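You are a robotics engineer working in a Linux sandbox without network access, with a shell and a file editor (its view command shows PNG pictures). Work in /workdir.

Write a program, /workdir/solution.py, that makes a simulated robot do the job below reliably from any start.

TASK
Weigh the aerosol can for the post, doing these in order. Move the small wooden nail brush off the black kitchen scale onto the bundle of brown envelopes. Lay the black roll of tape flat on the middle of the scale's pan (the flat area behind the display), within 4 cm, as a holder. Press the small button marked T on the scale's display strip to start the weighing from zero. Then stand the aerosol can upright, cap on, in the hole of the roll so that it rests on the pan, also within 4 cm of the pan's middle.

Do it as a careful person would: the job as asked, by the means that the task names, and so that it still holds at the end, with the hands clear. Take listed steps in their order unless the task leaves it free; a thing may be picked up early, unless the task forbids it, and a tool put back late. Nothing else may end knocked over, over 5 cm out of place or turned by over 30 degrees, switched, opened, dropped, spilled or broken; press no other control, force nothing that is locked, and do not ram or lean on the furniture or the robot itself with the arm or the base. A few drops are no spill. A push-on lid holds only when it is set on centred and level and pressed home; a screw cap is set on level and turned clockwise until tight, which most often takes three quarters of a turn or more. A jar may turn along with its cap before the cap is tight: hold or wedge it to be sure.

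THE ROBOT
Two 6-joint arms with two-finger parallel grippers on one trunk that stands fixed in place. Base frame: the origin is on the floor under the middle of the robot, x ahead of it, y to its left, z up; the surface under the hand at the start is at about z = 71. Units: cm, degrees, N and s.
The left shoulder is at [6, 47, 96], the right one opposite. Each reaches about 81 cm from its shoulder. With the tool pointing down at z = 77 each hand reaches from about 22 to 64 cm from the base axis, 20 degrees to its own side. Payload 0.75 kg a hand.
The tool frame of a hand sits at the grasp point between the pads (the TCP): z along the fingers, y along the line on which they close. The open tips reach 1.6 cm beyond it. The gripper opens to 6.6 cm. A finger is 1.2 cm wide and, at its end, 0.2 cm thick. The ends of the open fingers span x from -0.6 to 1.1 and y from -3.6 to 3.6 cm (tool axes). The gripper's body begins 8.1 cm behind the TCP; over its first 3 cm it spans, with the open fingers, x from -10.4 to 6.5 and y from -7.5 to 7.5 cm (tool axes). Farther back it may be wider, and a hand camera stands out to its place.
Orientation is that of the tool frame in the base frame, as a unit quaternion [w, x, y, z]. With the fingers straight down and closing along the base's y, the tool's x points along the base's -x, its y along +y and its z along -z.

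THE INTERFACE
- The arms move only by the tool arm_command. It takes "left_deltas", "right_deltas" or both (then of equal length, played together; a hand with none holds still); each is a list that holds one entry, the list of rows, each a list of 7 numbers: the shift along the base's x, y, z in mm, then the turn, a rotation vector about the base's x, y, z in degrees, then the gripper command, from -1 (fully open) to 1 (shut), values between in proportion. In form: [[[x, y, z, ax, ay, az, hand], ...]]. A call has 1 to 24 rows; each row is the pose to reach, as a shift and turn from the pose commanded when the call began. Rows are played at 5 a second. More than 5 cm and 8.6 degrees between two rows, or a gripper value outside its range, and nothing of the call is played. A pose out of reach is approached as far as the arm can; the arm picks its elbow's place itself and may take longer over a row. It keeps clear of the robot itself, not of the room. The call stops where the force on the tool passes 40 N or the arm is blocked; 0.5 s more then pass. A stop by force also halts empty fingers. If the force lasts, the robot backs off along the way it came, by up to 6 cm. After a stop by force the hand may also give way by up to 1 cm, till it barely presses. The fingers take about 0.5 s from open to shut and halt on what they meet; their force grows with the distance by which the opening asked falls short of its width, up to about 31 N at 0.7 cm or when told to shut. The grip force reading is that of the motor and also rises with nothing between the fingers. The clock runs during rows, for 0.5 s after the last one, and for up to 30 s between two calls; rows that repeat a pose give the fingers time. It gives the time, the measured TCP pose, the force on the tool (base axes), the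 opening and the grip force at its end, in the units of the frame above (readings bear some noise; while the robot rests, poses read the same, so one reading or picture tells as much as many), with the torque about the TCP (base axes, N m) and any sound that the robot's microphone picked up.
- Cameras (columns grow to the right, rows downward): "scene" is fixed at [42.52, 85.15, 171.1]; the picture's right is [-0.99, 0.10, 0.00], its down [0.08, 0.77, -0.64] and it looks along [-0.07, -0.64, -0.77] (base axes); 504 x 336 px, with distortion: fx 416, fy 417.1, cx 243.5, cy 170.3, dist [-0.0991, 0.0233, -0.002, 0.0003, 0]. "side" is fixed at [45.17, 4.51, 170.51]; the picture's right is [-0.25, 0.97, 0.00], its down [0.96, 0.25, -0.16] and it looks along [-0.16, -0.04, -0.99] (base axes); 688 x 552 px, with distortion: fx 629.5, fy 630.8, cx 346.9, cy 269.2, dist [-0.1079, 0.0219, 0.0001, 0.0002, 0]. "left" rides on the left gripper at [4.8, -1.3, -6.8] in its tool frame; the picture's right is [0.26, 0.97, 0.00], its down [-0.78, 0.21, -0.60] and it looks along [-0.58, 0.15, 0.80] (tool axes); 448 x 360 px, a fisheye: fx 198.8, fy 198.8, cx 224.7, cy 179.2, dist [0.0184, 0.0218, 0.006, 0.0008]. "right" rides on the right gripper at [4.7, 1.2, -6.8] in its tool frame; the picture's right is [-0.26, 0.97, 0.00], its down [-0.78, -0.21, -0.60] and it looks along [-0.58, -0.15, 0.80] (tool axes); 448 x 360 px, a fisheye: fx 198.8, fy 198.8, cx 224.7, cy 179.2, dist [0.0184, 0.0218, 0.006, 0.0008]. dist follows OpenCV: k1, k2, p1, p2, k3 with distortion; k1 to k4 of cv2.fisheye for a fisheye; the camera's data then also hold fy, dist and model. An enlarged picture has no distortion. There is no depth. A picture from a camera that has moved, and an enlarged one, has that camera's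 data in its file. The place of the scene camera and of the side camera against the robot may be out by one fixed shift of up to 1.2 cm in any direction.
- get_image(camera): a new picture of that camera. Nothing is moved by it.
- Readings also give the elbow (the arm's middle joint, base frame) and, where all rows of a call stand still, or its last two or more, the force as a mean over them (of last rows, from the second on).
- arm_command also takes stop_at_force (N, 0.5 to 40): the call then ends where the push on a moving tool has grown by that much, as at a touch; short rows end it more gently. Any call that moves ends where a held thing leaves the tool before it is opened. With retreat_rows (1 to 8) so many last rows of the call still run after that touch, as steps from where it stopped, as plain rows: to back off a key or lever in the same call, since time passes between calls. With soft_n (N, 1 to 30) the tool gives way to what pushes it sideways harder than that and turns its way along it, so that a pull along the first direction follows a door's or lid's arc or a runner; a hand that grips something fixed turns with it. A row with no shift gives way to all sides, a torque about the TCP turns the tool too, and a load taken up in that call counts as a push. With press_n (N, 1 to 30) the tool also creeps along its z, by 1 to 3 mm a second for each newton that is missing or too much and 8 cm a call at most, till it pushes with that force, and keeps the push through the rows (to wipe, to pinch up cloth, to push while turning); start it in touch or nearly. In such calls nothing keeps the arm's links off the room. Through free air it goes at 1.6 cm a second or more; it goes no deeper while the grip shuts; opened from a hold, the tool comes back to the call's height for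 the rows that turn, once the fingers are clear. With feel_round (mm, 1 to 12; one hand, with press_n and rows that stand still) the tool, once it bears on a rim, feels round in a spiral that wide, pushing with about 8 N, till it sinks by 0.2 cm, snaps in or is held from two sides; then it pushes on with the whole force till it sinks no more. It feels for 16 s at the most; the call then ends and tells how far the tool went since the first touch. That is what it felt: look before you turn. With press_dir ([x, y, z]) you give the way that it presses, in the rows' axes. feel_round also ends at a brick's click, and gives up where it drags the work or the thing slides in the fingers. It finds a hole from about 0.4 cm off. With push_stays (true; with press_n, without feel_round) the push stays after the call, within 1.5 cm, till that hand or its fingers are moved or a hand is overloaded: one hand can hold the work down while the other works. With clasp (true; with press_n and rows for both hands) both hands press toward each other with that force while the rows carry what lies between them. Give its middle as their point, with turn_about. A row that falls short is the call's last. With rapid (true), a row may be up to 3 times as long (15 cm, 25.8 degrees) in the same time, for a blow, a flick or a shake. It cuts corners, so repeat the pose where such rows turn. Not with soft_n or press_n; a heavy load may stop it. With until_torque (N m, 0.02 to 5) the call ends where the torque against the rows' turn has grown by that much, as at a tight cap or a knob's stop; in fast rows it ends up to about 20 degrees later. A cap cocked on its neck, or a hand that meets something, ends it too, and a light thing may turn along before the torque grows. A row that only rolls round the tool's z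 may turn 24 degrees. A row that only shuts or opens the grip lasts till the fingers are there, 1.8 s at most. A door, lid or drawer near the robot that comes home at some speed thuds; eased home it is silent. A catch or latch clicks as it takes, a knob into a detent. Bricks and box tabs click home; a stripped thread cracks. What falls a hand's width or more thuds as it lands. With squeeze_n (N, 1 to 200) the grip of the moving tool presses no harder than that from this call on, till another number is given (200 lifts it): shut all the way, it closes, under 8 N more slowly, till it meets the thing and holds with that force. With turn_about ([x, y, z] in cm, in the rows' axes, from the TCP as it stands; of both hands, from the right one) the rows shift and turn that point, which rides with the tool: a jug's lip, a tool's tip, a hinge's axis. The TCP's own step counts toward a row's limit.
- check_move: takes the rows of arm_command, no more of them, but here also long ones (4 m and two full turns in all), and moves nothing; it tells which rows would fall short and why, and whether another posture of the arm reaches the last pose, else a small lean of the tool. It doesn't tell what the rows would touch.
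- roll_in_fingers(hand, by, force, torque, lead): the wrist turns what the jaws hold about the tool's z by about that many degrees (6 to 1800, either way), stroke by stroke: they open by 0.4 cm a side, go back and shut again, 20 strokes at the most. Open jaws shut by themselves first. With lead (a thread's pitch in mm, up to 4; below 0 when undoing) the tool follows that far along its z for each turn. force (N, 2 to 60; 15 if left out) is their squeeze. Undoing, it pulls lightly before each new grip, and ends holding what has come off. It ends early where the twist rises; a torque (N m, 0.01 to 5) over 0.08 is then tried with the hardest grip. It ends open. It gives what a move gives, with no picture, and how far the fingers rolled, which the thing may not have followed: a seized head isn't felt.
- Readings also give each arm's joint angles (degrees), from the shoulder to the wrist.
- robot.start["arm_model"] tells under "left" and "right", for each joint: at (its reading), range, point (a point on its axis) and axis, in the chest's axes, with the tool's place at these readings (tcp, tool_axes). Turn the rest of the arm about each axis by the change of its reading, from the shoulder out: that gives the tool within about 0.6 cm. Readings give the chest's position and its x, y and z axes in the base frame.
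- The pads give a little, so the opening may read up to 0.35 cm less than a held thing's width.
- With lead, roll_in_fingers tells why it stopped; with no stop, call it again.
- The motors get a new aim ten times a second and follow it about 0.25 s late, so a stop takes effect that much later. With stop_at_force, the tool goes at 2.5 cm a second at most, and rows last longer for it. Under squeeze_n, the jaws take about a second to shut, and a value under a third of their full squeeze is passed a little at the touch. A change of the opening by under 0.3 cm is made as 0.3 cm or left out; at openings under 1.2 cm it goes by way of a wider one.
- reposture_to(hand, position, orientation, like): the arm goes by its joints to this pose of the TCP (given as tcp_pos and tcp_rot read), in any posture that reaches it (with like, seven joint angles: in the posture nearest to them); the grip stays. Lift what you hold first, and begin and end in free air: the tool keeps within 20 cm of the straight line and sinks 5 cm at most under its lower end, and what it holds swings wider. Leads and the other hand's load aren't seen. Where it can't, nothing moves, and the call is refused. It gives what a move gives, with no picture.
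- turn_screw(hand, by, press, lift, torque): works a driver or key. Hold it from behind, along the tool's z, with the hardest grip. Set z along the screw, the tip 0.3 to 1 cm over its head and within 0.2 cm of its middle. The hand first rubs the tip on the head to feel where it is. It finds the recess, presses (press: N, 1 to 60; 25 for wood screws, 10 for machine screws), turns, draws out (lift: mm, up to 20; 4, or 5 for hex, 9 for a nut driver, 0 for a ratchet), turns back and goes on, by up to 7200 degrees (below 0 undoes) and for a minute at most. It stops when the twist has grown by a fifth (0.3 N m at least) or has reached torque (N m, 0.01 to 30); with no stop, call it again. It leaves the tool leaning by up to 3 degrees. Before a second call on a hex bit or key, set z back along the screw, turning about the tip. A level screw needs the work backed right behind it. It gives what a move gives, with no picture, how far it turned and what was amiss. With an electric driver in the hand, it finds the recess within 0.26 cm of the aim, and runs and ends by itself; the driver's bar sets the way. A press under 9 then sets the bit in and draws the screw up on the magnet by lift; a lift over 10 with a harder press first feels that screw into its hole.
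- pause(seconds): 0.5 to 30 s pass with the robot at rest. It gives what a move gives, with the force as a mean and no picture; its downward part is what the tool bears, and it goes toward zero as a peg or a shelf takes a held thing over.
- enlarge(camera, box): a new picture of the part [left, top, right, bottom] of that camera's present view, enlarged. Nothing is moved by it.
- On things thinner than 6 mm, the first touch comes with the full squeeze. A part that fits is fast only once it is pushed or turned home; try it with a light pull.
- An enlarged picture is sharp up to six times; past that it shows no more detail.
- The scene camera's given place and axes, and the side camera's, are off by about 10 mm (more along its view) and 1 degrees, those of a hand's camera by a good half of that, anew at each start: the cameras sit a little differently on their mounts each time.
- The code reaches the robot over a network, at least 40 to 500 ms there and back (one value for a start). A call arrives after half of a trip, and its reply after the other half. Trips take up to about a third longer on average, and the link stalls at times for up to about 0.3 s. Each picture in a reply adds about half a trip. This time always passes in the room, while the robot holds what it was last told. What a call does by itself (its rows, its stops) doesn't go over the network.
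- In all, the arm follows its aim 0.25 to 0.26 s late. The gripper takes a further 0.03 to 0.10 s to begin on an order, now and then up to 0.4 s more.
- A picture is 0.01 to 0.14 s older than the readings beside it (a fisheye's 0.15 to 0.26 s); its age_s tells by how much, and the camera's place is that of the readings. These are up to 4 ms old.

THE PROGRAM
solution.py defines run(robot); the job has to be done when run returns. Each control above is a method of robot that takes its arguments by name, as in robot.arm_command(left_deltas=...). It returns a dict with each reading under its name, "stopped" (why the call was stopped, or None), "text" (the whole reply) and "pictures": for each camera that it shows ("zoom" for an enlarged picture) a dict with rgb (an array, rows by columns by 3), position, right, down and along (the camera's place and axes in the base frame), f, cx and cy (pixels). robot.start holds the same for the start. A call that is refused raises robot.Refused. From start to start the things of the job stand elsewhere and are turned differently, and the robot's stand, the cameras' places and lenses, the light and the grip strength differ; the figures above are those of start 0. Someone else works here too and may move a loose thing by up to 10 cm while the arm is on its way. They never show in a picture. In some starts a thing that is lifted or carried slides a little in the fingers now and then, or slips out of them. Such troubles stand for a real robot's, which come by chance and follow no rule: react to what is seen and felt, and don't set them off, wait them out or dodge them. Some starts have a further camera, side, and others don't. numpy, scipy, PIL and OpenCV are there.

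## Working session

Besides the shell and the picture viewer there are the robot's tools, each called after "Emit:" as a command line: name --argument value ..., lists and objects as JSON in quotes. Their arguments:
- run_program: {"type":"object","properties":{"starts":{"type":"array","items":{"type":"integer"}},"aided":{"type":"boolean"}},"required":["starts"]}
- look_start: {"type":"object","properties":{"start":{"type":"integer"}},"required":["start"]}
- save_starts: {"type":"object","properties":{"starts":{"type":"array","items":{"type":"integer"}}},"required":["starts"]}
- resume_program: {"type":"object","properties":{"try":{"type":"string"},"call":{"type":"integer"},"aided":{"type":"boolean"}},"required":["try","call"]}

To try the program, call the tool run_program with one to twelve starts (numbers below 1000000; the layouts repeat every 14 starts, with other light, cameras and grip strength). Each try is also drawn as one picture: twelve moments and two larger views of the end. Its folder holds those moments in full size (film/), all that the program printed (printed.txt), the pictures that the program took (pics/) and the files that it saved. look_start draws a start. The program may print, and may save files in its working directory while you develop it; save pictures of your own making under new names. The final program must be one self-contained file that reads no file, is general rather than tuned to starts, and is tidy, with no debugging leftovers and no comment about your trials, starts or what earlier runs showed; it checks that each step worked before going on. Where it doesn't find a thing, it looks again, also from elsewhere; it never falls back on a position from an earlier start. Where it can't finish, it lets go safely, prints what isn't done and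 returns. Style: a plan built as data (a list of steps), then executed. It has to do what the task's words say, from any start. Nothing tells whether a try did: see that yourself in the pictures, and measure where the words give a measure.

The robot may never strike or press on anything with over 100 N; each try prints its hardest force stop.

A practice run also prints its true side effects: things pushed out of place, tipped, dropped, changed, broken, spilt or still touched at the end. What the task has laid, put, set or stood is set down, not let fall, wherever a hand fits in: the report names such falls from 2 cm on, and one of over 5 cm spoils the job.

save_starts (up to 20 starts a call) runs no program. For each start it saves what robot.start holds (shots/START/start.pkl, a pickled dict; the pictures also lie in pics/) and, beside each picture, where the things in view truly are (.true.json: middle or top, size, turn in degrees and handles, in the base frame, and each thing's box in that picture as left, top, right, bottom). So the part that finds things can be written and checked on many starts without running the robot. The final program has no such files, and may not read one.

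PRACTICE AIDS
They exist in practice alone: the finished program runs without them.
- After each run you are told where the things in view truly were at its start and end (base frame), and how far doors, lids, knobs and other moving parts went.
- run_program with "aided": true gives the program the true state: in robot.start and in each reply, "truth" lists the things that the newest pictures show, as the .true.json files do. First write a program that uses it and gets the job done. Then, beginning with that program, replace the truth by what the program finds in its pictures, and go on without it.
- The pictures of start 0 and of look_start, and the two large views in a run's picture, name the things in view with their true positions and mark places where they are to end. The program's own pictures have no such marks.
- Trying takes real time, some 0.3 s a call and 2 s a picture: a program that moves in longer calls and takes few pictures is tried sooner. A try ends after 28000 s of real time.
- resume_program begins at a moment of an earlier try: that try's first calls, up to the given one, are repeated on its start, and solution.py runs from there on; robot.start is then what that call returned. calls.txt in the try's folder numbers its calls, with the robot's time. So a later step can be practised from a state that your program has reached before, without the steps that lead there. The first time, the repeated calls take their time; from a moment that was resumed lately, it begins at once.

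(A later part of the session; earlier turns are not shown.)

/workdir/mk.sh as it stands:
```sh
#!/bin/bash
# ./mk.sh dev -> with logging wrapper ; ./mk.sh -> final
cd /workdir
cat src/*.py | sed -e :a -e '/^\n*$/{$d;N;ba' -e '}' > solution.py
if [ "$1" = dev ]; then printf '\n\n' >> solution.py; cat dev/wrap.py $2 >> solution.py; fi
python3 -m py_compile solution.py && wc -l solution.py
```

```bash
cd /workdir && cat src/f_hand.py; cat src/a_geometry.py | head -30
```

```text
# ---------------------------------------------------------------- moving one hand

PLAY = np.array([0.1, 0.45, 0.3, 0.05, 0.08, 0.05])     # how far a joint's aim leads it against friction
PLAY_PER_CM = np.array([0, 0.017, 0, 0, 0, 0])          # and how much more for each cm that the wrist is held out
SAG_PER_CM = np.array([0, 0.02, 0.04, 0, 0, 0])         # how far the joints give way for each such cm
MARGIN = 3.0                                            # the gap to keep from things on the way
FLIP = 30.0                                             # how awkward it is to bend a laden wrist the other way
SLIDE = np.array([0.1, 0.1, 0.2, 1.0, 1.0, 1.0])        # how far a held thing may shift in one move


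class Trouble(Exception):
    """A step did not go as planned."""


class OutOfReach(Trouble):
    """No hand can take a thing and bring it to its place."""


def dense(postures, step):
    """Postures along straight lines in joint space."""
    legs = [np.linspace(a, b, 2 + int(np.abs(b - a).max() / step))[1:] for a, b in zip(postures, postures[1:])]
    return np.vstack([postures[0], *legs])


def change(start, end):
    """The shift and the turn from one pose to another."""
    return end[:3, 3] - start[:3, 3], turn_of(end[:3, :3] @ start[:3, :3].T)


def backed(tools, distance):
    """Tool poses drawn back along the fingers."""
    return tools @ pose((0, 0, -distance))


class Hand:
    """One arm.  Poses are where the tool truly is, as far as the world knows."""

    def __init__(self, robot, world, name):
        self.robot, self.world, self.name = robot, world, name
        self.slack, self.grip, self.heard = np.zeros(6), -1.0, ""

    @property
    def joints(self):
        return self.world.joints[self.name]

    @property
    def tool(self):
        return self.world.tool(self.name)

    @property
    def opening(self):
        return self.world.openings[self.name]

    @property
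    def load(self):
        return next((thing for thing, holder in self.world.holders.items() if holder == self.name), None)

    def command(self, rows):
        rows = [[*map(float, row), self.grip] for row in rows]
        reply = self.robot.arm_command(**{self.name + "_deltas": [rows]})
        self.world.read(reply)
        self.heard = reply.get("heard") or ""
        if reply["stopped"]:
            self.slack = np.zeros(6)
            raise Trouble(f"the {self.name} hand was {reply['stopped']}")

    def open_to(self, opening):
        if self.grip != 1 - 2 * opening / WIDE:
            self.grip = 1 - 2 * opening / WIDE
            self.command(np.zeros((2, 6)))

    def follow(self, postures, pace):
        """Go through postures at pace (cm a row), easing in and out."""
        path, arm = dense([self.joints, *postures], 0.5), Arm(self.world.shoulders[self.name])
        aims = []
        for posture, step, wrist in zip(path, np.diff(path, axis=0, prepend=path[:1]), arm.links(path)[2]):
            reach = apart(wrist, arm.shoulder)
            play = PLAY + PLAY_PER_CM * reach
            self.slack = np.clip(self.slack + 20 * step, -play, play)
            aims.append(posture + self.slack - SAG_PER_CM * (reach - 50))
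        aims = dense(aims, 0.5)
        tools = arm.links(aims)[0]
        swing = Rotation.from_matrix(tools[1:, :3, :3] @ tools[:-1, :3, :3].transpose(0, 2, 1)).magnitude()
        effort = np.cumsum(np.r_[0, np.max([np.linalg.norm(np.diff(tools[:, :3, 3], axis=0), axis=1) / pace,
                                            np.degrees(swing) / 6.5, np.abs(np.diff(aims, axis=0)).max(1) / 9], 0)])
        marks = np.cumsum([0, 0.4] + [1] * int(effort[-1]) + [0.5, 0.25, 0.1, 0])
        tools = arm.links(np.column_stack([np.interp(marks / marks[-1] * effort[-1], effort, column)
                                           for column in aims.T]))[0]
        for first in range(0, len(tools) - 1, 24):
            self.command([np.concatenate(change(tools[first], tool)) * six(10, 1) for tool in tools[first + 1:][:24]])
            if self.load:
                self.world.loosen(self.load, SLIDE)

    def glide(self, target, pace=2.0):
        """Go straight to a pose."""
        start = self.tool
        shift, twist = change(start, target)
        shares = np.linspace(0, 1, 2 + int(np.linalg.norm(shift) / 2 + np.linalg.norm(twist) / 5))[1:]
        line = [moved(start, share * shift, share * twist) for share in shares]
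        arm = self.world.arm(self.name)
        postures = arm.solve(line, np.sign(self.joints[4]))
        if arm.span(postures).max() > max(STRETCH - 0.9, arm.span(self.joints)[0]):
            raise Trouble(f"the {self.name} arm would be overstretched there")
        if np.abs(np.diff(np.vstack([self.joints, postures]), axis=0)).max() > 60:
            raise Trouble(f"the {self.name} wrist can't follow a straight line there")
        self.follow(postures, pace)

    def settle(self, target, leeway, point=(0, 0, 0)):
        """Go straight to a pose, and on till a point of the tool is within leeway (along the tool's axes)."""
        for share in (1.0, 0.85, 0.6, 0.6):
            if (np.abs(to_local(target, to_base(self.tool, point)) - point) < leeway).all():
                return
            self.glide(moved(self.tool, *(share * part for part in change(self.tool, target))))

    def balls(self):
        parts = [PALM_BALLS, finger_balls(self.opening)]
        if self.load:
            held = inverse(self.tool) @ self.world.pose(self.load)
            parts.append(np.column_stack([to_base(held, BALLS[self.load][:, :3]), BALLS[self.load][:, 3]]))
        return np.vstack(parts)

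    def rate(self, tools, balls=PALM_BALLS, ignore=(), margin=MARGIN, bends=0):
        """The better posture for each of these tool poses, and how awkward or cramped it is.

        bends: the signs of the wrist pitch that the postures had better keep.
        The other arm counts only if it holds something, as it can be parked otherwise.
        """
        arm = self.world.arm(self.name)
        postures = np.array([arm.solve(tools, bend) for bend in (1, -1)])
        costs = np.array([arm.strain(joints) + FLIP * (joints[:, 4] * bends < 0) for joints in postures])
        postures, costs = postures[costs.argmin(0), np.arange(costs.shape[1])], costs.min(0)
        fair = costs < 100
        if fair.any():
            idle = set(HANDS) - set(self.world.holders.values())
            gaps = self.world.clearance(self.name, postures[fair], balls, (self.load, *idle, *ignore))
            costs[fair] += excess(margin - gaps, margin / 2.5) + 100 * (gaps < 0)
        return postures, costs

    def home(self, bend):
        """A posture high up at the side, out of the way."""
        side = 1 if self.name == "left" else -1
        posture = self.world.arm(self.name).solve(pose((27, 41 * side, 104), attitude(-16 * side, 75)), 1)[0]
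        return posture if bend > 0 else np.r_[posture[:4], -25, posture[5]]

    def parked(self):
        return np.abs(self.joints - self.home(self.joints[4])).max() < 10

    def park(self):
        if not self.parked():
            self.travel(self.home(self.joints[4]))

    def detours(self, goal):
        """Ways to a posture: direct, or lifted by more and more and bowed toward the shoulder."""
        arm, ends, bend = self.world.arm(self.name), np.array([self.joints, goal]), np.sign(goal[4])
        tools = arm.links(ends)[0]
        yield ends
        for rise in (0, 1, 3, 5, 8, 12, 17, 23, 30):
            heights = np.maximum(tools[:, 2, 3], tools[:, 2, 3].min() + rise)
            raised = [moved(tool, UP * (z - tool[2, 3])) for tool, z in zip(tools, heights)]
            (first, last), (shift, twist) = arm.solve(raised, bend), change(*raised)
            yield np.array([ends[0], first, last, goal])
            middle = arm.tool((first + last) / 2)
            inward = unit((arm.shoulder - middle[:3, 3]) * (1, 1, 0))
            for pull in (-8, 0, 8, 15):
                via = moved(middle, pull * inward + UP * (heights.mean() - middle[2, 3]))
                yield np.array([ends[0], first, arm.solve(via, bend)[0], last, goal])
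                if self.load:
                    bow = [moved(raised[0], share * shift + math.sin(math.pi * share) * pull * inward, share * twist)
                           for share in np.linspace(0, 1, 7)]
                    yield np.array([ends[0], *arm.solve(bow, bend), goal])

    def rate_way(self, way, balls):
        """How long, cramped or awkward a way is, and by how much it keeps the least gap that it has to."""
        arm, path = self.world.arm(self.name), dense(way, 2.5)
        tools = arm.links(path)[0]
        gone = np.cumsum(np.r_[0, np.linalg.norm(np.diff(tools[:, :3, 3], axis=0), axis=1)])
        gaps = self.world.clearance(self.name, path, balls, (self.load,))
        wanted = np.minimum(gaps[0] + 0.4 * gone, gaps[-1] + 0.4 * (gone[-1] - gone))
        wanted = np.minimum(wanted, 0.7 * MARGIN if self.load else MARGIN)
        barred = (way < JOINT_RANGE[0]).any() or (way > JOINT_RANGE[1]).any() or (np.abs(way[1:-1, 4]) < 9).any()
        cost = gone[-1] + 0.1 * np.abs(np.diff(way, axis=0)).max(1).sum() + excess(wanted - gaps, 0.15).max()
        cost += excess(arm.span(path) - 54, 0.6).max() + 1000 * barred
        if self.load:       # a load is best carried low and level
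            things = tools @ inverse(self.tool) @ self.world.pose(self.load)
            cost += 2 * things[:, 2, 3].max() + 200 * (1 - things[:, 2, 2]).max()
        return cost, (gaps - np.minimum(wanted, 0.5)).min()

    def travel(self, goal):
        """Go to a posture by the best way that keeps clear of everything."""
        if self.joints[4] * goal[4] < 0:
            self.park()
            self.flip_wrist(self.home(goal[4]))
        balls = self.balls()
        _, room, way = min(((*self.rate_way(way, balls), way) for way in self.detours(goal)), key=lambda one: one[0])
        if room < -0.5:
            raise Trouble(f"the {self.name} hand has no clear way")
        self.follow(way[1:], 2.5 if self.load else 3.5)

    def flip_wrist(self, posture):
        """Go by the joints to a posture whose wrist is bent the other way."""
        tool = Arm(self.world.shoulders[self.name]).tool(posture)
        reply = self.robot.reposture_to(
            hand=self.name, position=tool[:3, 3].tolist(),
            orientation=np.roll(Rotation.from_matrix(tool[:3, :3]).as_quat(), 1).tolist(),
            like=np.insert(posture * JOINT_SIGNS[self.name], 2, 0).tolist())
        self.world.read(reply)
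        self.slack = np.zeros(6)
        if reply["stopped"] or self.joints[4] * posture[4] < 0:
            raise Trouble(f"the {self.name} arm didn't change its posture")


"""Weigh the aerosol can: clear the scale, lay the tape roll on it, tare, stand the can in the roll.

The things are found by fitting edge models of them to the pictures.  One filter holds their
places together with the errors of the cameras and of the arms, so that every move is aimed
at what was last seen.  Units: cm, degrees, N; poses are 4 x 4 matrices in the base frame.
"""
import math
from collections import namedtuple

import cv2
import numpy as np
from scipy.spatial.transform import Rotation

TABLE = 71.0
UP = np.array([0.0, 0.0, 1.0])
HANDS = ("left", "right")


# ---------------------------------------------------------------- geometry

def unit(v):
    v = np.asarray(v, float)
    return v / (np.linalg.norm(v, axis=-1, keepdims=True) + 1e-12)


def turn(vector):
    """The rotation matrix of a rotation vector in degrees."""
    return cv2.Rodrigues(np.radians(np.asarray(vector, float)))[0]
```

```bash
cd /workdir && cp -r src /tmp/src_ctx8a && sed -n 1,60p dev/t_fuzz.py && cat dev/noside.py && cat dev/wrap.py | head -80
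```

```text
# control-flow fuzz: no pictures, random troubles; must never crash and should end with free hands
exec(open('dev/lib.py').read())
import random,traceback,io,contextlib
class Fake:
    class Refused(Exception): pass
    def __init__(s,st): s.start=st
    def pause(s,seconds): return None
def fuzz(seed):
    R=random.Random(seed); s=seed%14; p=R.choice([0.01,0.03,0.1]); miss=R.choice([0.0,0.03,0.15])
    st=pickle.load(open(f'shots/{s}/start.pkl','rb')); T={}
    for f in glob.glob(f'shots/{s}/pics/*.true.json'):
        for t in json.load(open(f))['things']: T[t['name']]=t
    TP=truth_poses(T); gone={}; jobs=[]
    def follow(h,postures,pace=0):
        w=h.world; path=dense([h.joints,*postures],2); h.heard='click'
        if R.random()<p:
            w.joints[h.name]=path[R.randrange(len(path))]
            if h.load and R.random()<0.4: w.openings[h.name]=0
            raise Trouble('stop')
        w.joints[h.name]=np.array(postures[-1])
        if h.load and R.random()<p: w.put(h.load,R.choice(w.slid(h.load)[:3]),six(1,5),h.name)
    def flip(h,q): h.world.joints[h.name]=q
    def open_to(h,o): h.world.openings[h.name]=o if o or not h.load else {'brush':3.5,'tape':2,'can':5.6}[h.load]
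    def observe(w,n,c,v):
        if n in w.frames and n not in w.holders: TP[n]=w.pose(n)
        if gone.get(n,0)>0: gone[n]-=1; return False
        if R.random()<miss/8: gone[n]=R.choice([2,6,12,25,60]); return False
        if n not in w.frames: w.lay(n,TP[n],1)
        return True
    _read=World.read
    World.read=lambda w,r:_read(w,r) if r else None
    Hand.follow=follow; Hand.flip_wrist=flip; Hand.open_to=open_to; World.observe=observe; Job.take=lambda *a:None; Job.calibrate=lambda *a:None
    globals()['display_shows_zero']=lambda *a:R.random()>2*p
    out=io.StringIO()
    try:
        with contextlib.redirect_stdout(out): run(Fake(st))
    except Exception: print(seed,'CRASH',traceback.format_exc()[-500:])
    finally: World.read=_read
    L=out.getvalue().splitlines(); nd=[l for l in L if l.startswith('Not')]
    if nd: print(seed,p,miss,len(L),nd[0][10:40],'| HELD' if 'what is held' in nd[-1] else '|',[l for l in L if l.startswith('Trouble')][-1:])
for seed in range(int(sys.argv[1]),int(sys.argv[2])): fuzz(seed)
print('done')
_ji0 = Job.__init__
def _ji(self, robot):
    _ji0(self, robot); self.fixed=['scene']
Job.__init__=_ji
# ======== development wrapper (never part of the final program)
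import pickle, time, traceback, os
np.set_printoptions(precision=2, suppress=True, linewidth=200)
_NAMES = {'scale':'kitchen scale','bundle':'bundle of envelopes','brush':'nail brush','tape':'duct tape','can':'air freshener can'}
_MOVES=[]
_LOG, _PICS, _CALLS, _S = [], [], [], {'t':0,'truth':{},'fresh':set()}
def _say(*a): _LOG.append('%6.1f '%_S['t']+' '.join(str(x) for x in a))
class _Proxy:
    def __init__(s, r): s._r = r; s._note(r.start)
    def _note(s, r):
        _S['t'] = r.get('t', _S['t'])
        if r.get('truth'):
            _S['truth'].update({t['name']: t for t in r['truth']}); _S['fresh']={t['name'] for t in r['truth']}
    def __getattr__(s, n):
        f = getattr(s._r, n)
        if n in ('start','Refused'): return f
        def g(**kw):
            try: r = f(**kw)
            except s._r.Refused as e:
                _CALLS.append((n,kw,{'refused':str(e)})); _say('REFUSED', n, e); raise
            s._note(r); _CALLS.append((n, kw, {k: v for k, v in r.items() if k not in ('pictures','scene','side','left','right','zoom')}))
            if r.get('stopped'): _say('#%d'%len(_CALLS),'STOP', r['stopped'][:150])
            for l in r['text'].split('\n'):
                if l.startswith('heard'): _say('SOUND', l[:150])
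            return r
        return g
def _wrap(cls, name, before=None, after=None):
    f = getattr(cls, name)
    def g(self, *a, **k):
        if before: before(self, *a, **k)
        r = f(self, *a, **k)
        if after: after(self, r, *a, **k)
        return r
    setattr(cls, name, g)
def _terr(w, name):
    t = _S['truth'].get(_NAMES[name])
    if not t or name not in w.frames or _NAMES[name] not in _S['fresh']: return ''
    h = {'can':19.5}.get(name, SHAPES[name].body[2])
    return f"err {to_base(w.pose(name),(0,0,h/2))-t['centre']} tilt {between(w.pose(name)[:3,2],UP):.0f}/{t['tilt']}"
def _took(job, v, cam, box=None):
    _PICS.append(dict(cam=cam, box=box, pic=v.picture, call=len(_CALLS), t=_S['t'], world=pickle.dumps(job.world.__dict__), marks={}, truth=dict(_S['truth']))); v.index=len(_PICS)-1
def _sighted(w, r, name, cam, v):
    v.last = r
def _observed(w, r, name, cam, v):
    S = getattr(v,'last',[]); v.last=[]; i=getattr(v,'index',-1)
    if i>=0 and S: _PICS[i]['marks'][name]=(r,S[0].pixels,S[0].support/SHAPES[name].plain,S[0].seen)
    if r is not None or S: _say(f'  p{i} {cam} {name} {r}', ' '.join(f'{s.support/SHAPES[name].plain:.2f}/{s.seen:.2f}' for s in S[:1]), (w.pose(name)[:3,3] if name in w.frames else ''), _terr(w,name))
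def _followed(h, r, postures, *a, **k):
    goal=np.asarray(postures)[-1]; arm=h.world.arm(h.name); c=_CALLS[-1][2]
    _say(f'#{len(_CALLS)} {h.name} at',h.tool[:3,3],'miss',h.tool[:3,3]-arm.tool(goal)[:3,3],'dq',(h.joints-goal).round(1),'sl',np.sign(h.slack).astype(int),'q',h.joints.round().astype(int),'F',c.get(h.name+'_contact_force'),'op',h.opening)
    _MOVES.append((h.name,goal,h.joints,h.slack,len(_CALLS),h.load))
_wrap(Job,'take',after=_took); _wrap(World,'sightings',after=_sighted); _wrap(World,'observe',after=_observed); _wrap(Hand,'follow',after=_followed)
_wrap(World,'put',before=lambda w,n,f,d,holder=None:_say('   put',n,f[:3,3],holder or ''))
_wrap(Hand,'open_to',after=lambda h,r,o:_say(f'#{len(_CALLS)} {h.name} grip',o,h.opening,_CALLS[-1][2].get(h.name+'_finger_force')))
_wrap(Job,'calibrate',after=lambda j,r,h:_say('mount',h.name,j.world.mounts[h.name][:3,3]))
for _n in ('pick','set_down','find','view_from','close_in','recover','put_aside','release','survey','spot_from_above','verify'):
    if hasattr(Job,_n): _wrap(Job,_n,before=lambda j,*a,_n=_n,**k:(a or _n!='verify') and _say('==',_n,*[x if isinstance(x,str) else x.name for x in a if isinstance(x,(str,Hand))]))
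_wrap(Hand,'flip_wrist',after=lambda h,r,p:_say('flip',h.name,h.joints))
_at=attempt
def attempt(job,act,*about):
    _say('====',act.__name__,*about); return _at(job,act,*about)
_dz=display_shows_zero
def display_shows_zero(v,s):
    r=_dz(v,s); _say('DISPLAY',r,'p%d'%v.index); return r
_ti=Trouble.__init__
def _tinit(s,*a): _ti(s,*a); _say('TROUBLE',*a)
Trouble.__init__=_tinit
_run = run
def run(robot):
    t0=time.process_time()
    try: _run(_Proxy(robot))
    except Exception: _say(traceback.format_exc()); print(traceback.format_exc()[-200:])
    finally:
        open('log.txt','w').write('\n'.join(_LOG)+'\n'); pickle.dump(_PICS,open('pics.pkl','wb')); pickle.dump(_CALLS,open('calls.pkl','wb')); pickle.dump(_MOVES,open('moves.pkl','wb'))
        pickle.dump({k:v for k,v in robot.start.items()},open('start.pkl','wb'))
        print(f"t {_S['t']} cpu {time.process_time()-t0:.0f} calls {len(_CALLS)} pics {len(_PICS)} troubles {sum('TROUBLE' in l for l in _LOG)}")
```

```bash
cd /workdir && ./mk.sh && python3 dev/unused.py; awk 'length>120{print FILENAME": "FNR}' solution.py; grep -n -i -E "start [0-9]|trial|debug|TODO|truth|open\(|pickle|np\.load|imwrite" solution.py; sed -n 30,120p src/a_geometry.py; cat src/b_shapes.py
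```

```text
1596 solution.py
unused def run
unused local search_flat score
unused local search_flat score
unused local search_flat score

def turn_of(matrix):
    return Rotation.from_matrix(matrix).as_rotvec(degrees=True)


def pose(place=(0, 0, 0), axes=np.eye(3)):
    result = np.eye(4)
    result[:3, :3], result[:3, 3] = axes, place
    return result


def flat_pose(x, y, z, yaw):
    return pose((x, y, z), turn(UP * yaw))


def moved(frame, shift=(0, 0, 0), twist=(0, 0, 0)):
    """The frame shifted, and turned about its own origin, along the base's axes."""
    return pose(frame[:3, 3] + shift, turn(twist) @ frame[:3, :3])


def small(error):
    """The pose of a shift and a rotation vector."""
    return pose(error[:3], turn(error[3:]))


def inverse(frame):
    return pose(-frame[:3, 3] @ frame[:3, :3], frame[:3, :3].T)


def to_base(frame, points):
    return np.asarray(points, float) @ frame[:3, :3].T + frame[:3, 3]


def to_local(frame, points):
    return (np.asarray(points, float) - frame[:3, 3]) @ frame[:3, :3]


def bearing(vector):
    return math.degrees(math.atan2(vector[1], vector[0]))


def level(angle):
    """The horizontal unit vector with this bearing."""
    return np.array([math.cos(math.radians(angle)), math.sin(math.radians(angle)), 0.0])


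def between(a, b):
    return math.degrees(math.acos(np.clip(unit(a) @ unit(b), -1, 1)))


def toppled(frame):
    return between(frame[:3, 2], UP) > 30


def apart(a, b):
    """The horizontal distance of two points."""
    return math.hypot(a[0] - b[0], a[1] - b[1])


# ---------------------------------------------------------------- what the things look like
# A thing's frame sits in the middle of its foot.  An outline is a set of points on edges, each
# with the edge's direction, the way out of the surface that it bounds, and the picture channel
# that drops along that way (SHADE: the brightness steps either way).

BRIGHT, WARM, YELLOW, BLUE, WOOD, SHADE = range(6)
Outline = namedtuple("Outline", "points along out channel weight")

SCALE_TOP, PAN, BUTTON, DISPLAY = 1.8, (0.0, 1.8, 1.8), (5.5, -8.5, 2.1), (0.0, -8.48, 1.8)
BRUSH_TOP, BRUSH_WIDTH = 3.4, 3.6
BUNDLE_TOP = 1.4
TAPE_TOP, TAPE_HOLE, TAPE_CORE, TAPE_RIM = 4.8, 3.8, 4.1, 5.75
CAN_RADIUS, CAN_TOP, CAP_MIDDLE, CAP_FOOT = 2.85, 21.6, 19.0, 16.5


def border(half_x, half_y, corner, pitch):
    """Points round a rounded rectangle, and the outward normals there."""
    points, normals = [], []
    for k in range(4):
        out, side = level(90 * k), level(90 * k + 90)
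        reach, span = (half_x, half_y - corner) if k % 2 == 0 else (half_y, half_x - corner)
        count = math.ceil(2 * span / pitch)
        for i in range(count):
            points.append(out * reach + side * span * ((2 * i + 1) / count - 1))
            normals.append(out)
        count = round(corner * math.pi / 2 / pitch)
        for i in range(count):
            normals.append(level(90 * (k + (i + 0.5) / count)))
            points.append(out * (reach - corner) + side * span + normals[-1] * corner)
    return np.array(points), np.array(normals)


def circle(radius, count):
    return border(radius, radius, radius, 2 * math.pi * radius / count)


def edge(points, along, out, channel, weight=1.0):
    count = len(points)
    return Outline(points, np.broadcast_to(along, points.shape), np.broadcast_to(out, points.shape),
                   np.full(count, channel), np.full(count, weight))


def join(*parts):
    return Outline(*(np.concatenate(field) for field in zip(*parts)))


def select(outline, keep):
    return Outline(*(field[keep] for field in outline))


def flat_edge(ring, middle, channel, weight=1.0, sense=1):
    points, normals = ring
    return edge(points + middle, np.cross(UP, normals), sense * normals, channel, weight)


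def block_edge(ring, low, high, eye, channel):
    """The silhouette of a block: its foot on the sides that face the eye, else its top."""
    points, normals = ring
    facing = ((eye - points) * normals).sum(1) > 0
    return flat_edge(ring, np.where(facing, low, high)[:, None] * UP, channel)


def band_edge(radius, height, eye, near, out, channel, weight=1.0):
    """The near or the far half of a circle round an upright cylinder."""
    points, normals = circle(radius, 28)
    facing = (unit((eye - points) * (1, 1, 0)) * normals).sum(1)
    part = edge(points + UP * height, np.cross(UP, normals), out(normals), channel, weight)
    return select(part, facing > 0.3 if near else facing < -0.1)


def flank_edge(radius, low, high, count, eye, channel, weight=1.0):
    """The two straight silhouettes of an upright cylinder."""
    swing = math.degrees(math.acos(radius / max(apart(eye, (0, 0)), radius)))
    heights = np.linspace(low, high, count)[:, None] * UP
    normals = (level(bearing(eye) + swing), level(bearing(eye) - swing))
    return join(*(edge(heights + radius * normal, UP, normal, channel, weight) for normal in normals))


SCALE_OUTLINE = join(
    flat_edge(border(8.5, 11.0, 2.2, 1.5), UP * 1.7, SHADE, 0.5),
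    flat_edge(border(3.0, 1.2, 0.0, 0.6), DISPLAY, BRIGHT),
    flat_edge(border(2.05, 0.3, 0.0, 0.7), (0.0, 9.1, SCALE_TOP), BRIGHT, 0.7),
    flat_edge(circle(0.3, 4), BUTTON, BRIGHT, 0.7))
TAPE_OUTLINE = join(
    flat_edge(circle(TAPE_CORE, 36), UP * TAPE_TOP, WARM),
    flat_edge(circle(TAPE_HOLE, 36), UP * TAPE_TOP, WARM, 0.7, -1),
    flat_edge(circle(TAPE_RIM, 36), UP * TAPE_TOP, SHADE, 0.5))
BRUSH_RING = border(4.7, 1.77, 1.3, 0.55)
BUNDLE_RING = border(11.1, 5.6, 0.0, 1.2)


def can_outline(eye):
    return join(
        flank_edge(2.8, CAP_FOOT + 0.3, 20.6, 7, eye, YELLOW),
        flank_edge(CAN_RADIUS, 5.5, 15.0, 14, eye, SHADE),
        flank_edge(CAN_RADIUS, 0.8, 3.5, 4, eye, BLUE, 0.5),
        band_edge(2.6, CAN_TOP - 0.1, eye, eye[2] < CAN_TOP, lambda n: UP, YELLOW),
        band_edge(CAN_RADIUS, CAP_FOOT, eye, True, lambda n: -UP, YELLOW),
        band_edge(CAN_RADIUS, CAP_FOOT - 0.95, eye, True, lambda n: UP, BRIGHT),
        band_edge(CAN_RADIUS, 0.45, eye, True, lambda n: -UP, BLUE, 0.5))


def brush_outline(channel):
    return lambda eye: block_edge(BRUSH_RING, 1.6, BRUSH_TOP - 0.25, eye, channel)


# outlines: for an eye in the thing's frame; level: where most of them lie;
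# period: the turn after which it looks the same (0: any);
# body: half its length, half its width, its height and the radius of its corners;
# plain: the share of its outline that a good picture shows.
Shape = namedtuple("Shape", "outlines level period body plain")
SHAPES = {
    "scale": Shape([lambda eye: SCALE_OUTLINE], SCALE_TOP, 360, (8.5, 11.0, SCALE_TOP, 2.2), 0.65),
    "bundle": Shape([lambda eye: block_edge(BUNDLE_RING, 0.2, BUNDLE_TOP, eye, WARM)],
                    1.0, 180, (11.2, 5.7, BUNDLE_TOP, 0.0), 0.9),
    "can": Shape([can_outline], 16.0, 0, (CAN_RADIUS, CAN_RADIUS, CAN_TOP, CAN_RADIUS), 0.72),
    "tape": Shape([lambda eye: TAPE_OUTLINE], TAPE_TOP, 0, (TAPE_RIM, TAPE_RIM, TAPE_TOP, TAPE_RIM), 0.52),
    "brush": Shape([brush_outline(WARM), brush_outline(WOOD)], 2.6, 180, (4.75, BRUSH_WIDTH / 2, BRUSH_TOP, 1.3), 0.85),
}


def beside(points, frame, body):
    """How far points lie outside a body's footprint (inside: below zero)."""
    half_x, half_y, _, corner = body
    x, y = np.moveaxis(np.abs(to_local(frame, points)[..., :2]) - (half_x, half_y) + corner, -1, 0)
    return np.hypot(np.maximum(x, 0), np.maximum(y, 0)) + np.minimum(np.maximum(x, y), 0) - corner


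def outside(points, frame, body):
    """How far points lie outside a body (inside: below zero)."""
    side, over = beside(points, frame, body), np.abs(to_local(frame, points)[..., 2] - body[2] / 2) - body[2] / 2
    return np.hypot(np.maximum(side, 0), np.maximum(over, 0)) + np.minimum(np.maximum(side, over), 0)


BALLS = {       # x, y, z and radius of balls that fill the things to be carried
    "brush": np.array([(x, 0, 1.7, 1.8) for x in np.linspace(-3.2, 3.2, 4)]),
    "tape": np.array([(*level(angle)[:2] * 4.0, 2.2, 2.3) for angle in range(0, 360, 36)]),
    "can": np.array([(0, 0, z, 3.0) for z in np.linspace(3.0, 18.8, 7)]
                    + [(*level(angle)[:2] * 2.0, 0.9, 1.1) for angle in range(0, 360, 60)]),
}
```

```bash
cd /workdir && time timeout 560 python3 dev/t_fuzz.py 0 20 2>&1 | tail -30
```

```text
1 0.01 0.15 16 find the things | ['Trouble: the brush is nowhere to be seen']
9 0.03 0.15 16 find the things | ['Trouble: the tape is nowhere to be seen']
done
real	2m11.208s
user	2m10.102s
sys	0m0.342s
```

```bash
cd /workdir && ./mk.sh && md5sum solution.py && tail -5 solution.py && cp solution.py /tmp/solution_ctx8_final.py
```

```text
1596 solution.py
a5f34c51053a397bd8927c5794b87d7f  solution.py
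    job = Job(robot)
    execute(job, PLAN)
    execute(job, RETREAT)
    for step in open_steps(job, PLAN + RETREAT):
        print("Not done:", step.words)
```

Emit:
run_program --starts '[117]'

```text
start 117: the program ran to its end; ended at 192 s after 131 calls; force stops 0; side effects: none; picture: runs/044_start117/film.png
truly, at the start (base frame, cm): nail brush middle [38.7, -6.6, 74.5], turned 131.0 degrees; bundle of envelopes middle [44.9, 33.4, 71.7], turned 86.0 degrees; duct tape middle [33.6, -20.9, 73.4], turned -95.0 degrees; kitchen scale pan top [43.8, -5.0, 72.8], turned -90.0 degrees; kitchen scale tare button middle [33.4, -10.5, 72.9], slid to -0.0 (shut 0.0, open 0.2); air freshener can middle [60.5, -24.8, 80.7], turned 2.0 degrees; lid middle [60.5, -24.8, 90.0], turned 2.0 degrees; kitchen scale middle [42.0, -5.0, 71.9], turned -90.0 degrees; front short carton flap middle [77.5, -32.1, 85.5], turned to -0.0 degrees (shut 0.0, open 160.0)
truly, at the end (base frame, cm): nail brush middle [44.9, 33.3, 74.1], turned -151.0 degrees; bundle of envelopes middle [44.9, 33.4, 71.7], turned 86.0 degrees; duct tape middle [43.5, -4.8, 75.2], turned -126.0 degrees; kitchen scale pan top [43.8, -5.0, 72.8], turned -90.0 degrees; kitchen scale tare button middle [33.4, -10.5, 72.9], slid to -0.0 (shut 0.0, open 0.2); air freshener can middle [43.5, -4.6, 82.5], turned 33.0 degrees
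truly, parts that move: kitchen scale tare button slides from 0 (shut) to 2 (open) mm: -0 at the start, -0 to 0.9 on the way, -0 at the end; front short carton flap turns from 0 (shut) to 160 (open) degrees: -0 at the start, -0 to -0 on the way, -0 at the end; left long carton flap turns from 0 (shut) to 160 (open) degrees: 0 at the start, 0 to 0 on the way, 0 at the end; right long carton flap turns from 0 (shut) to 160 (open) degrees: 0 at the start, 0 to 0 on the way, 0 at the end
```

```bash
cd /workdir && md5sum solution.py && ls runs | tail -3 && cat runs/044_start117/printed.txt
```

```text
a5f34c51053a397bd8927c5794b87d7f  solution.py
043_start221
043_start222
044_start117
```

View /workdir/runs/044_start117/film.png

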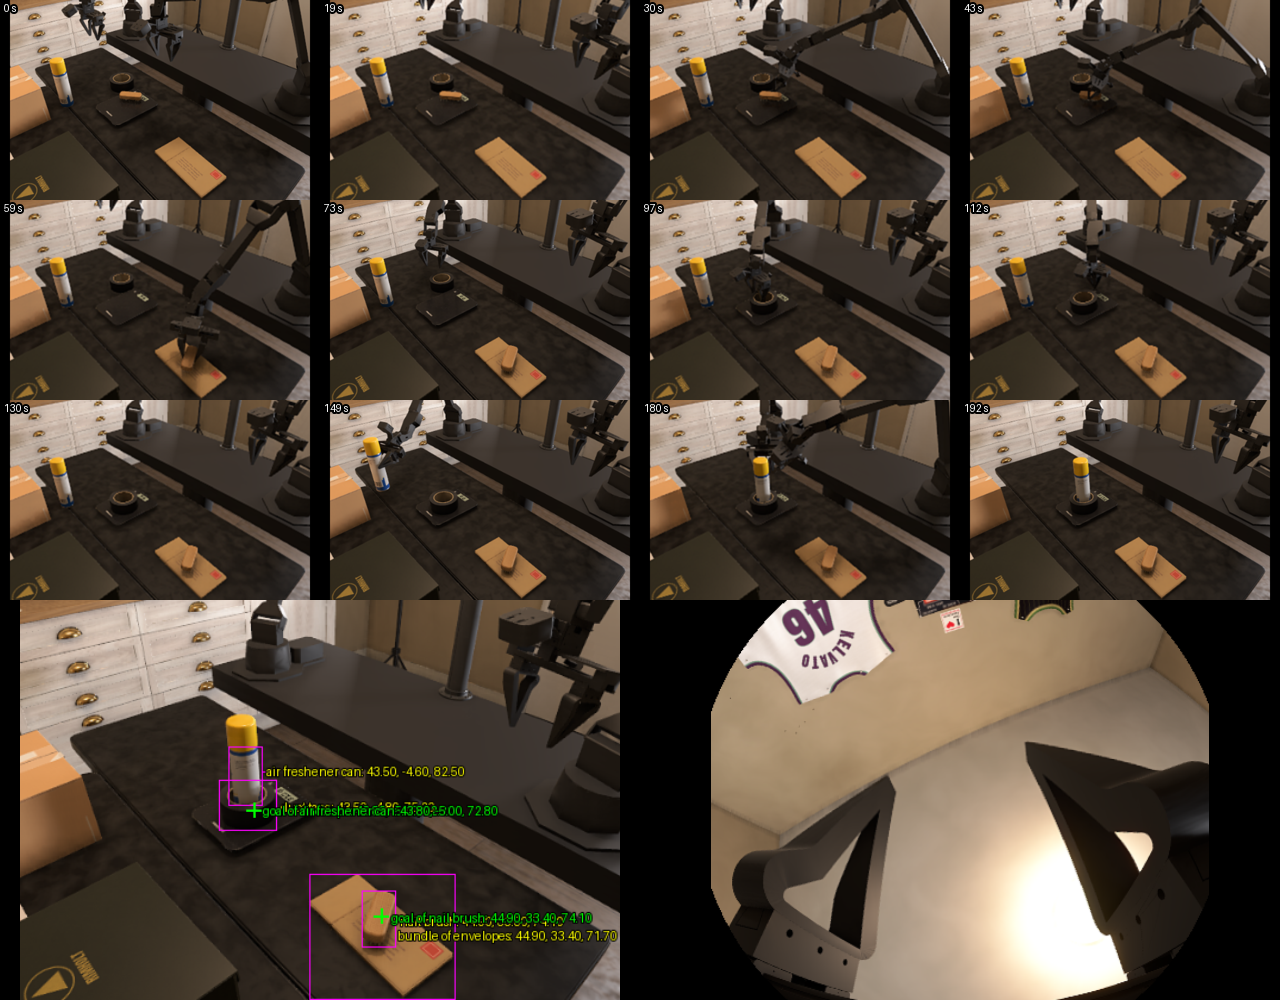

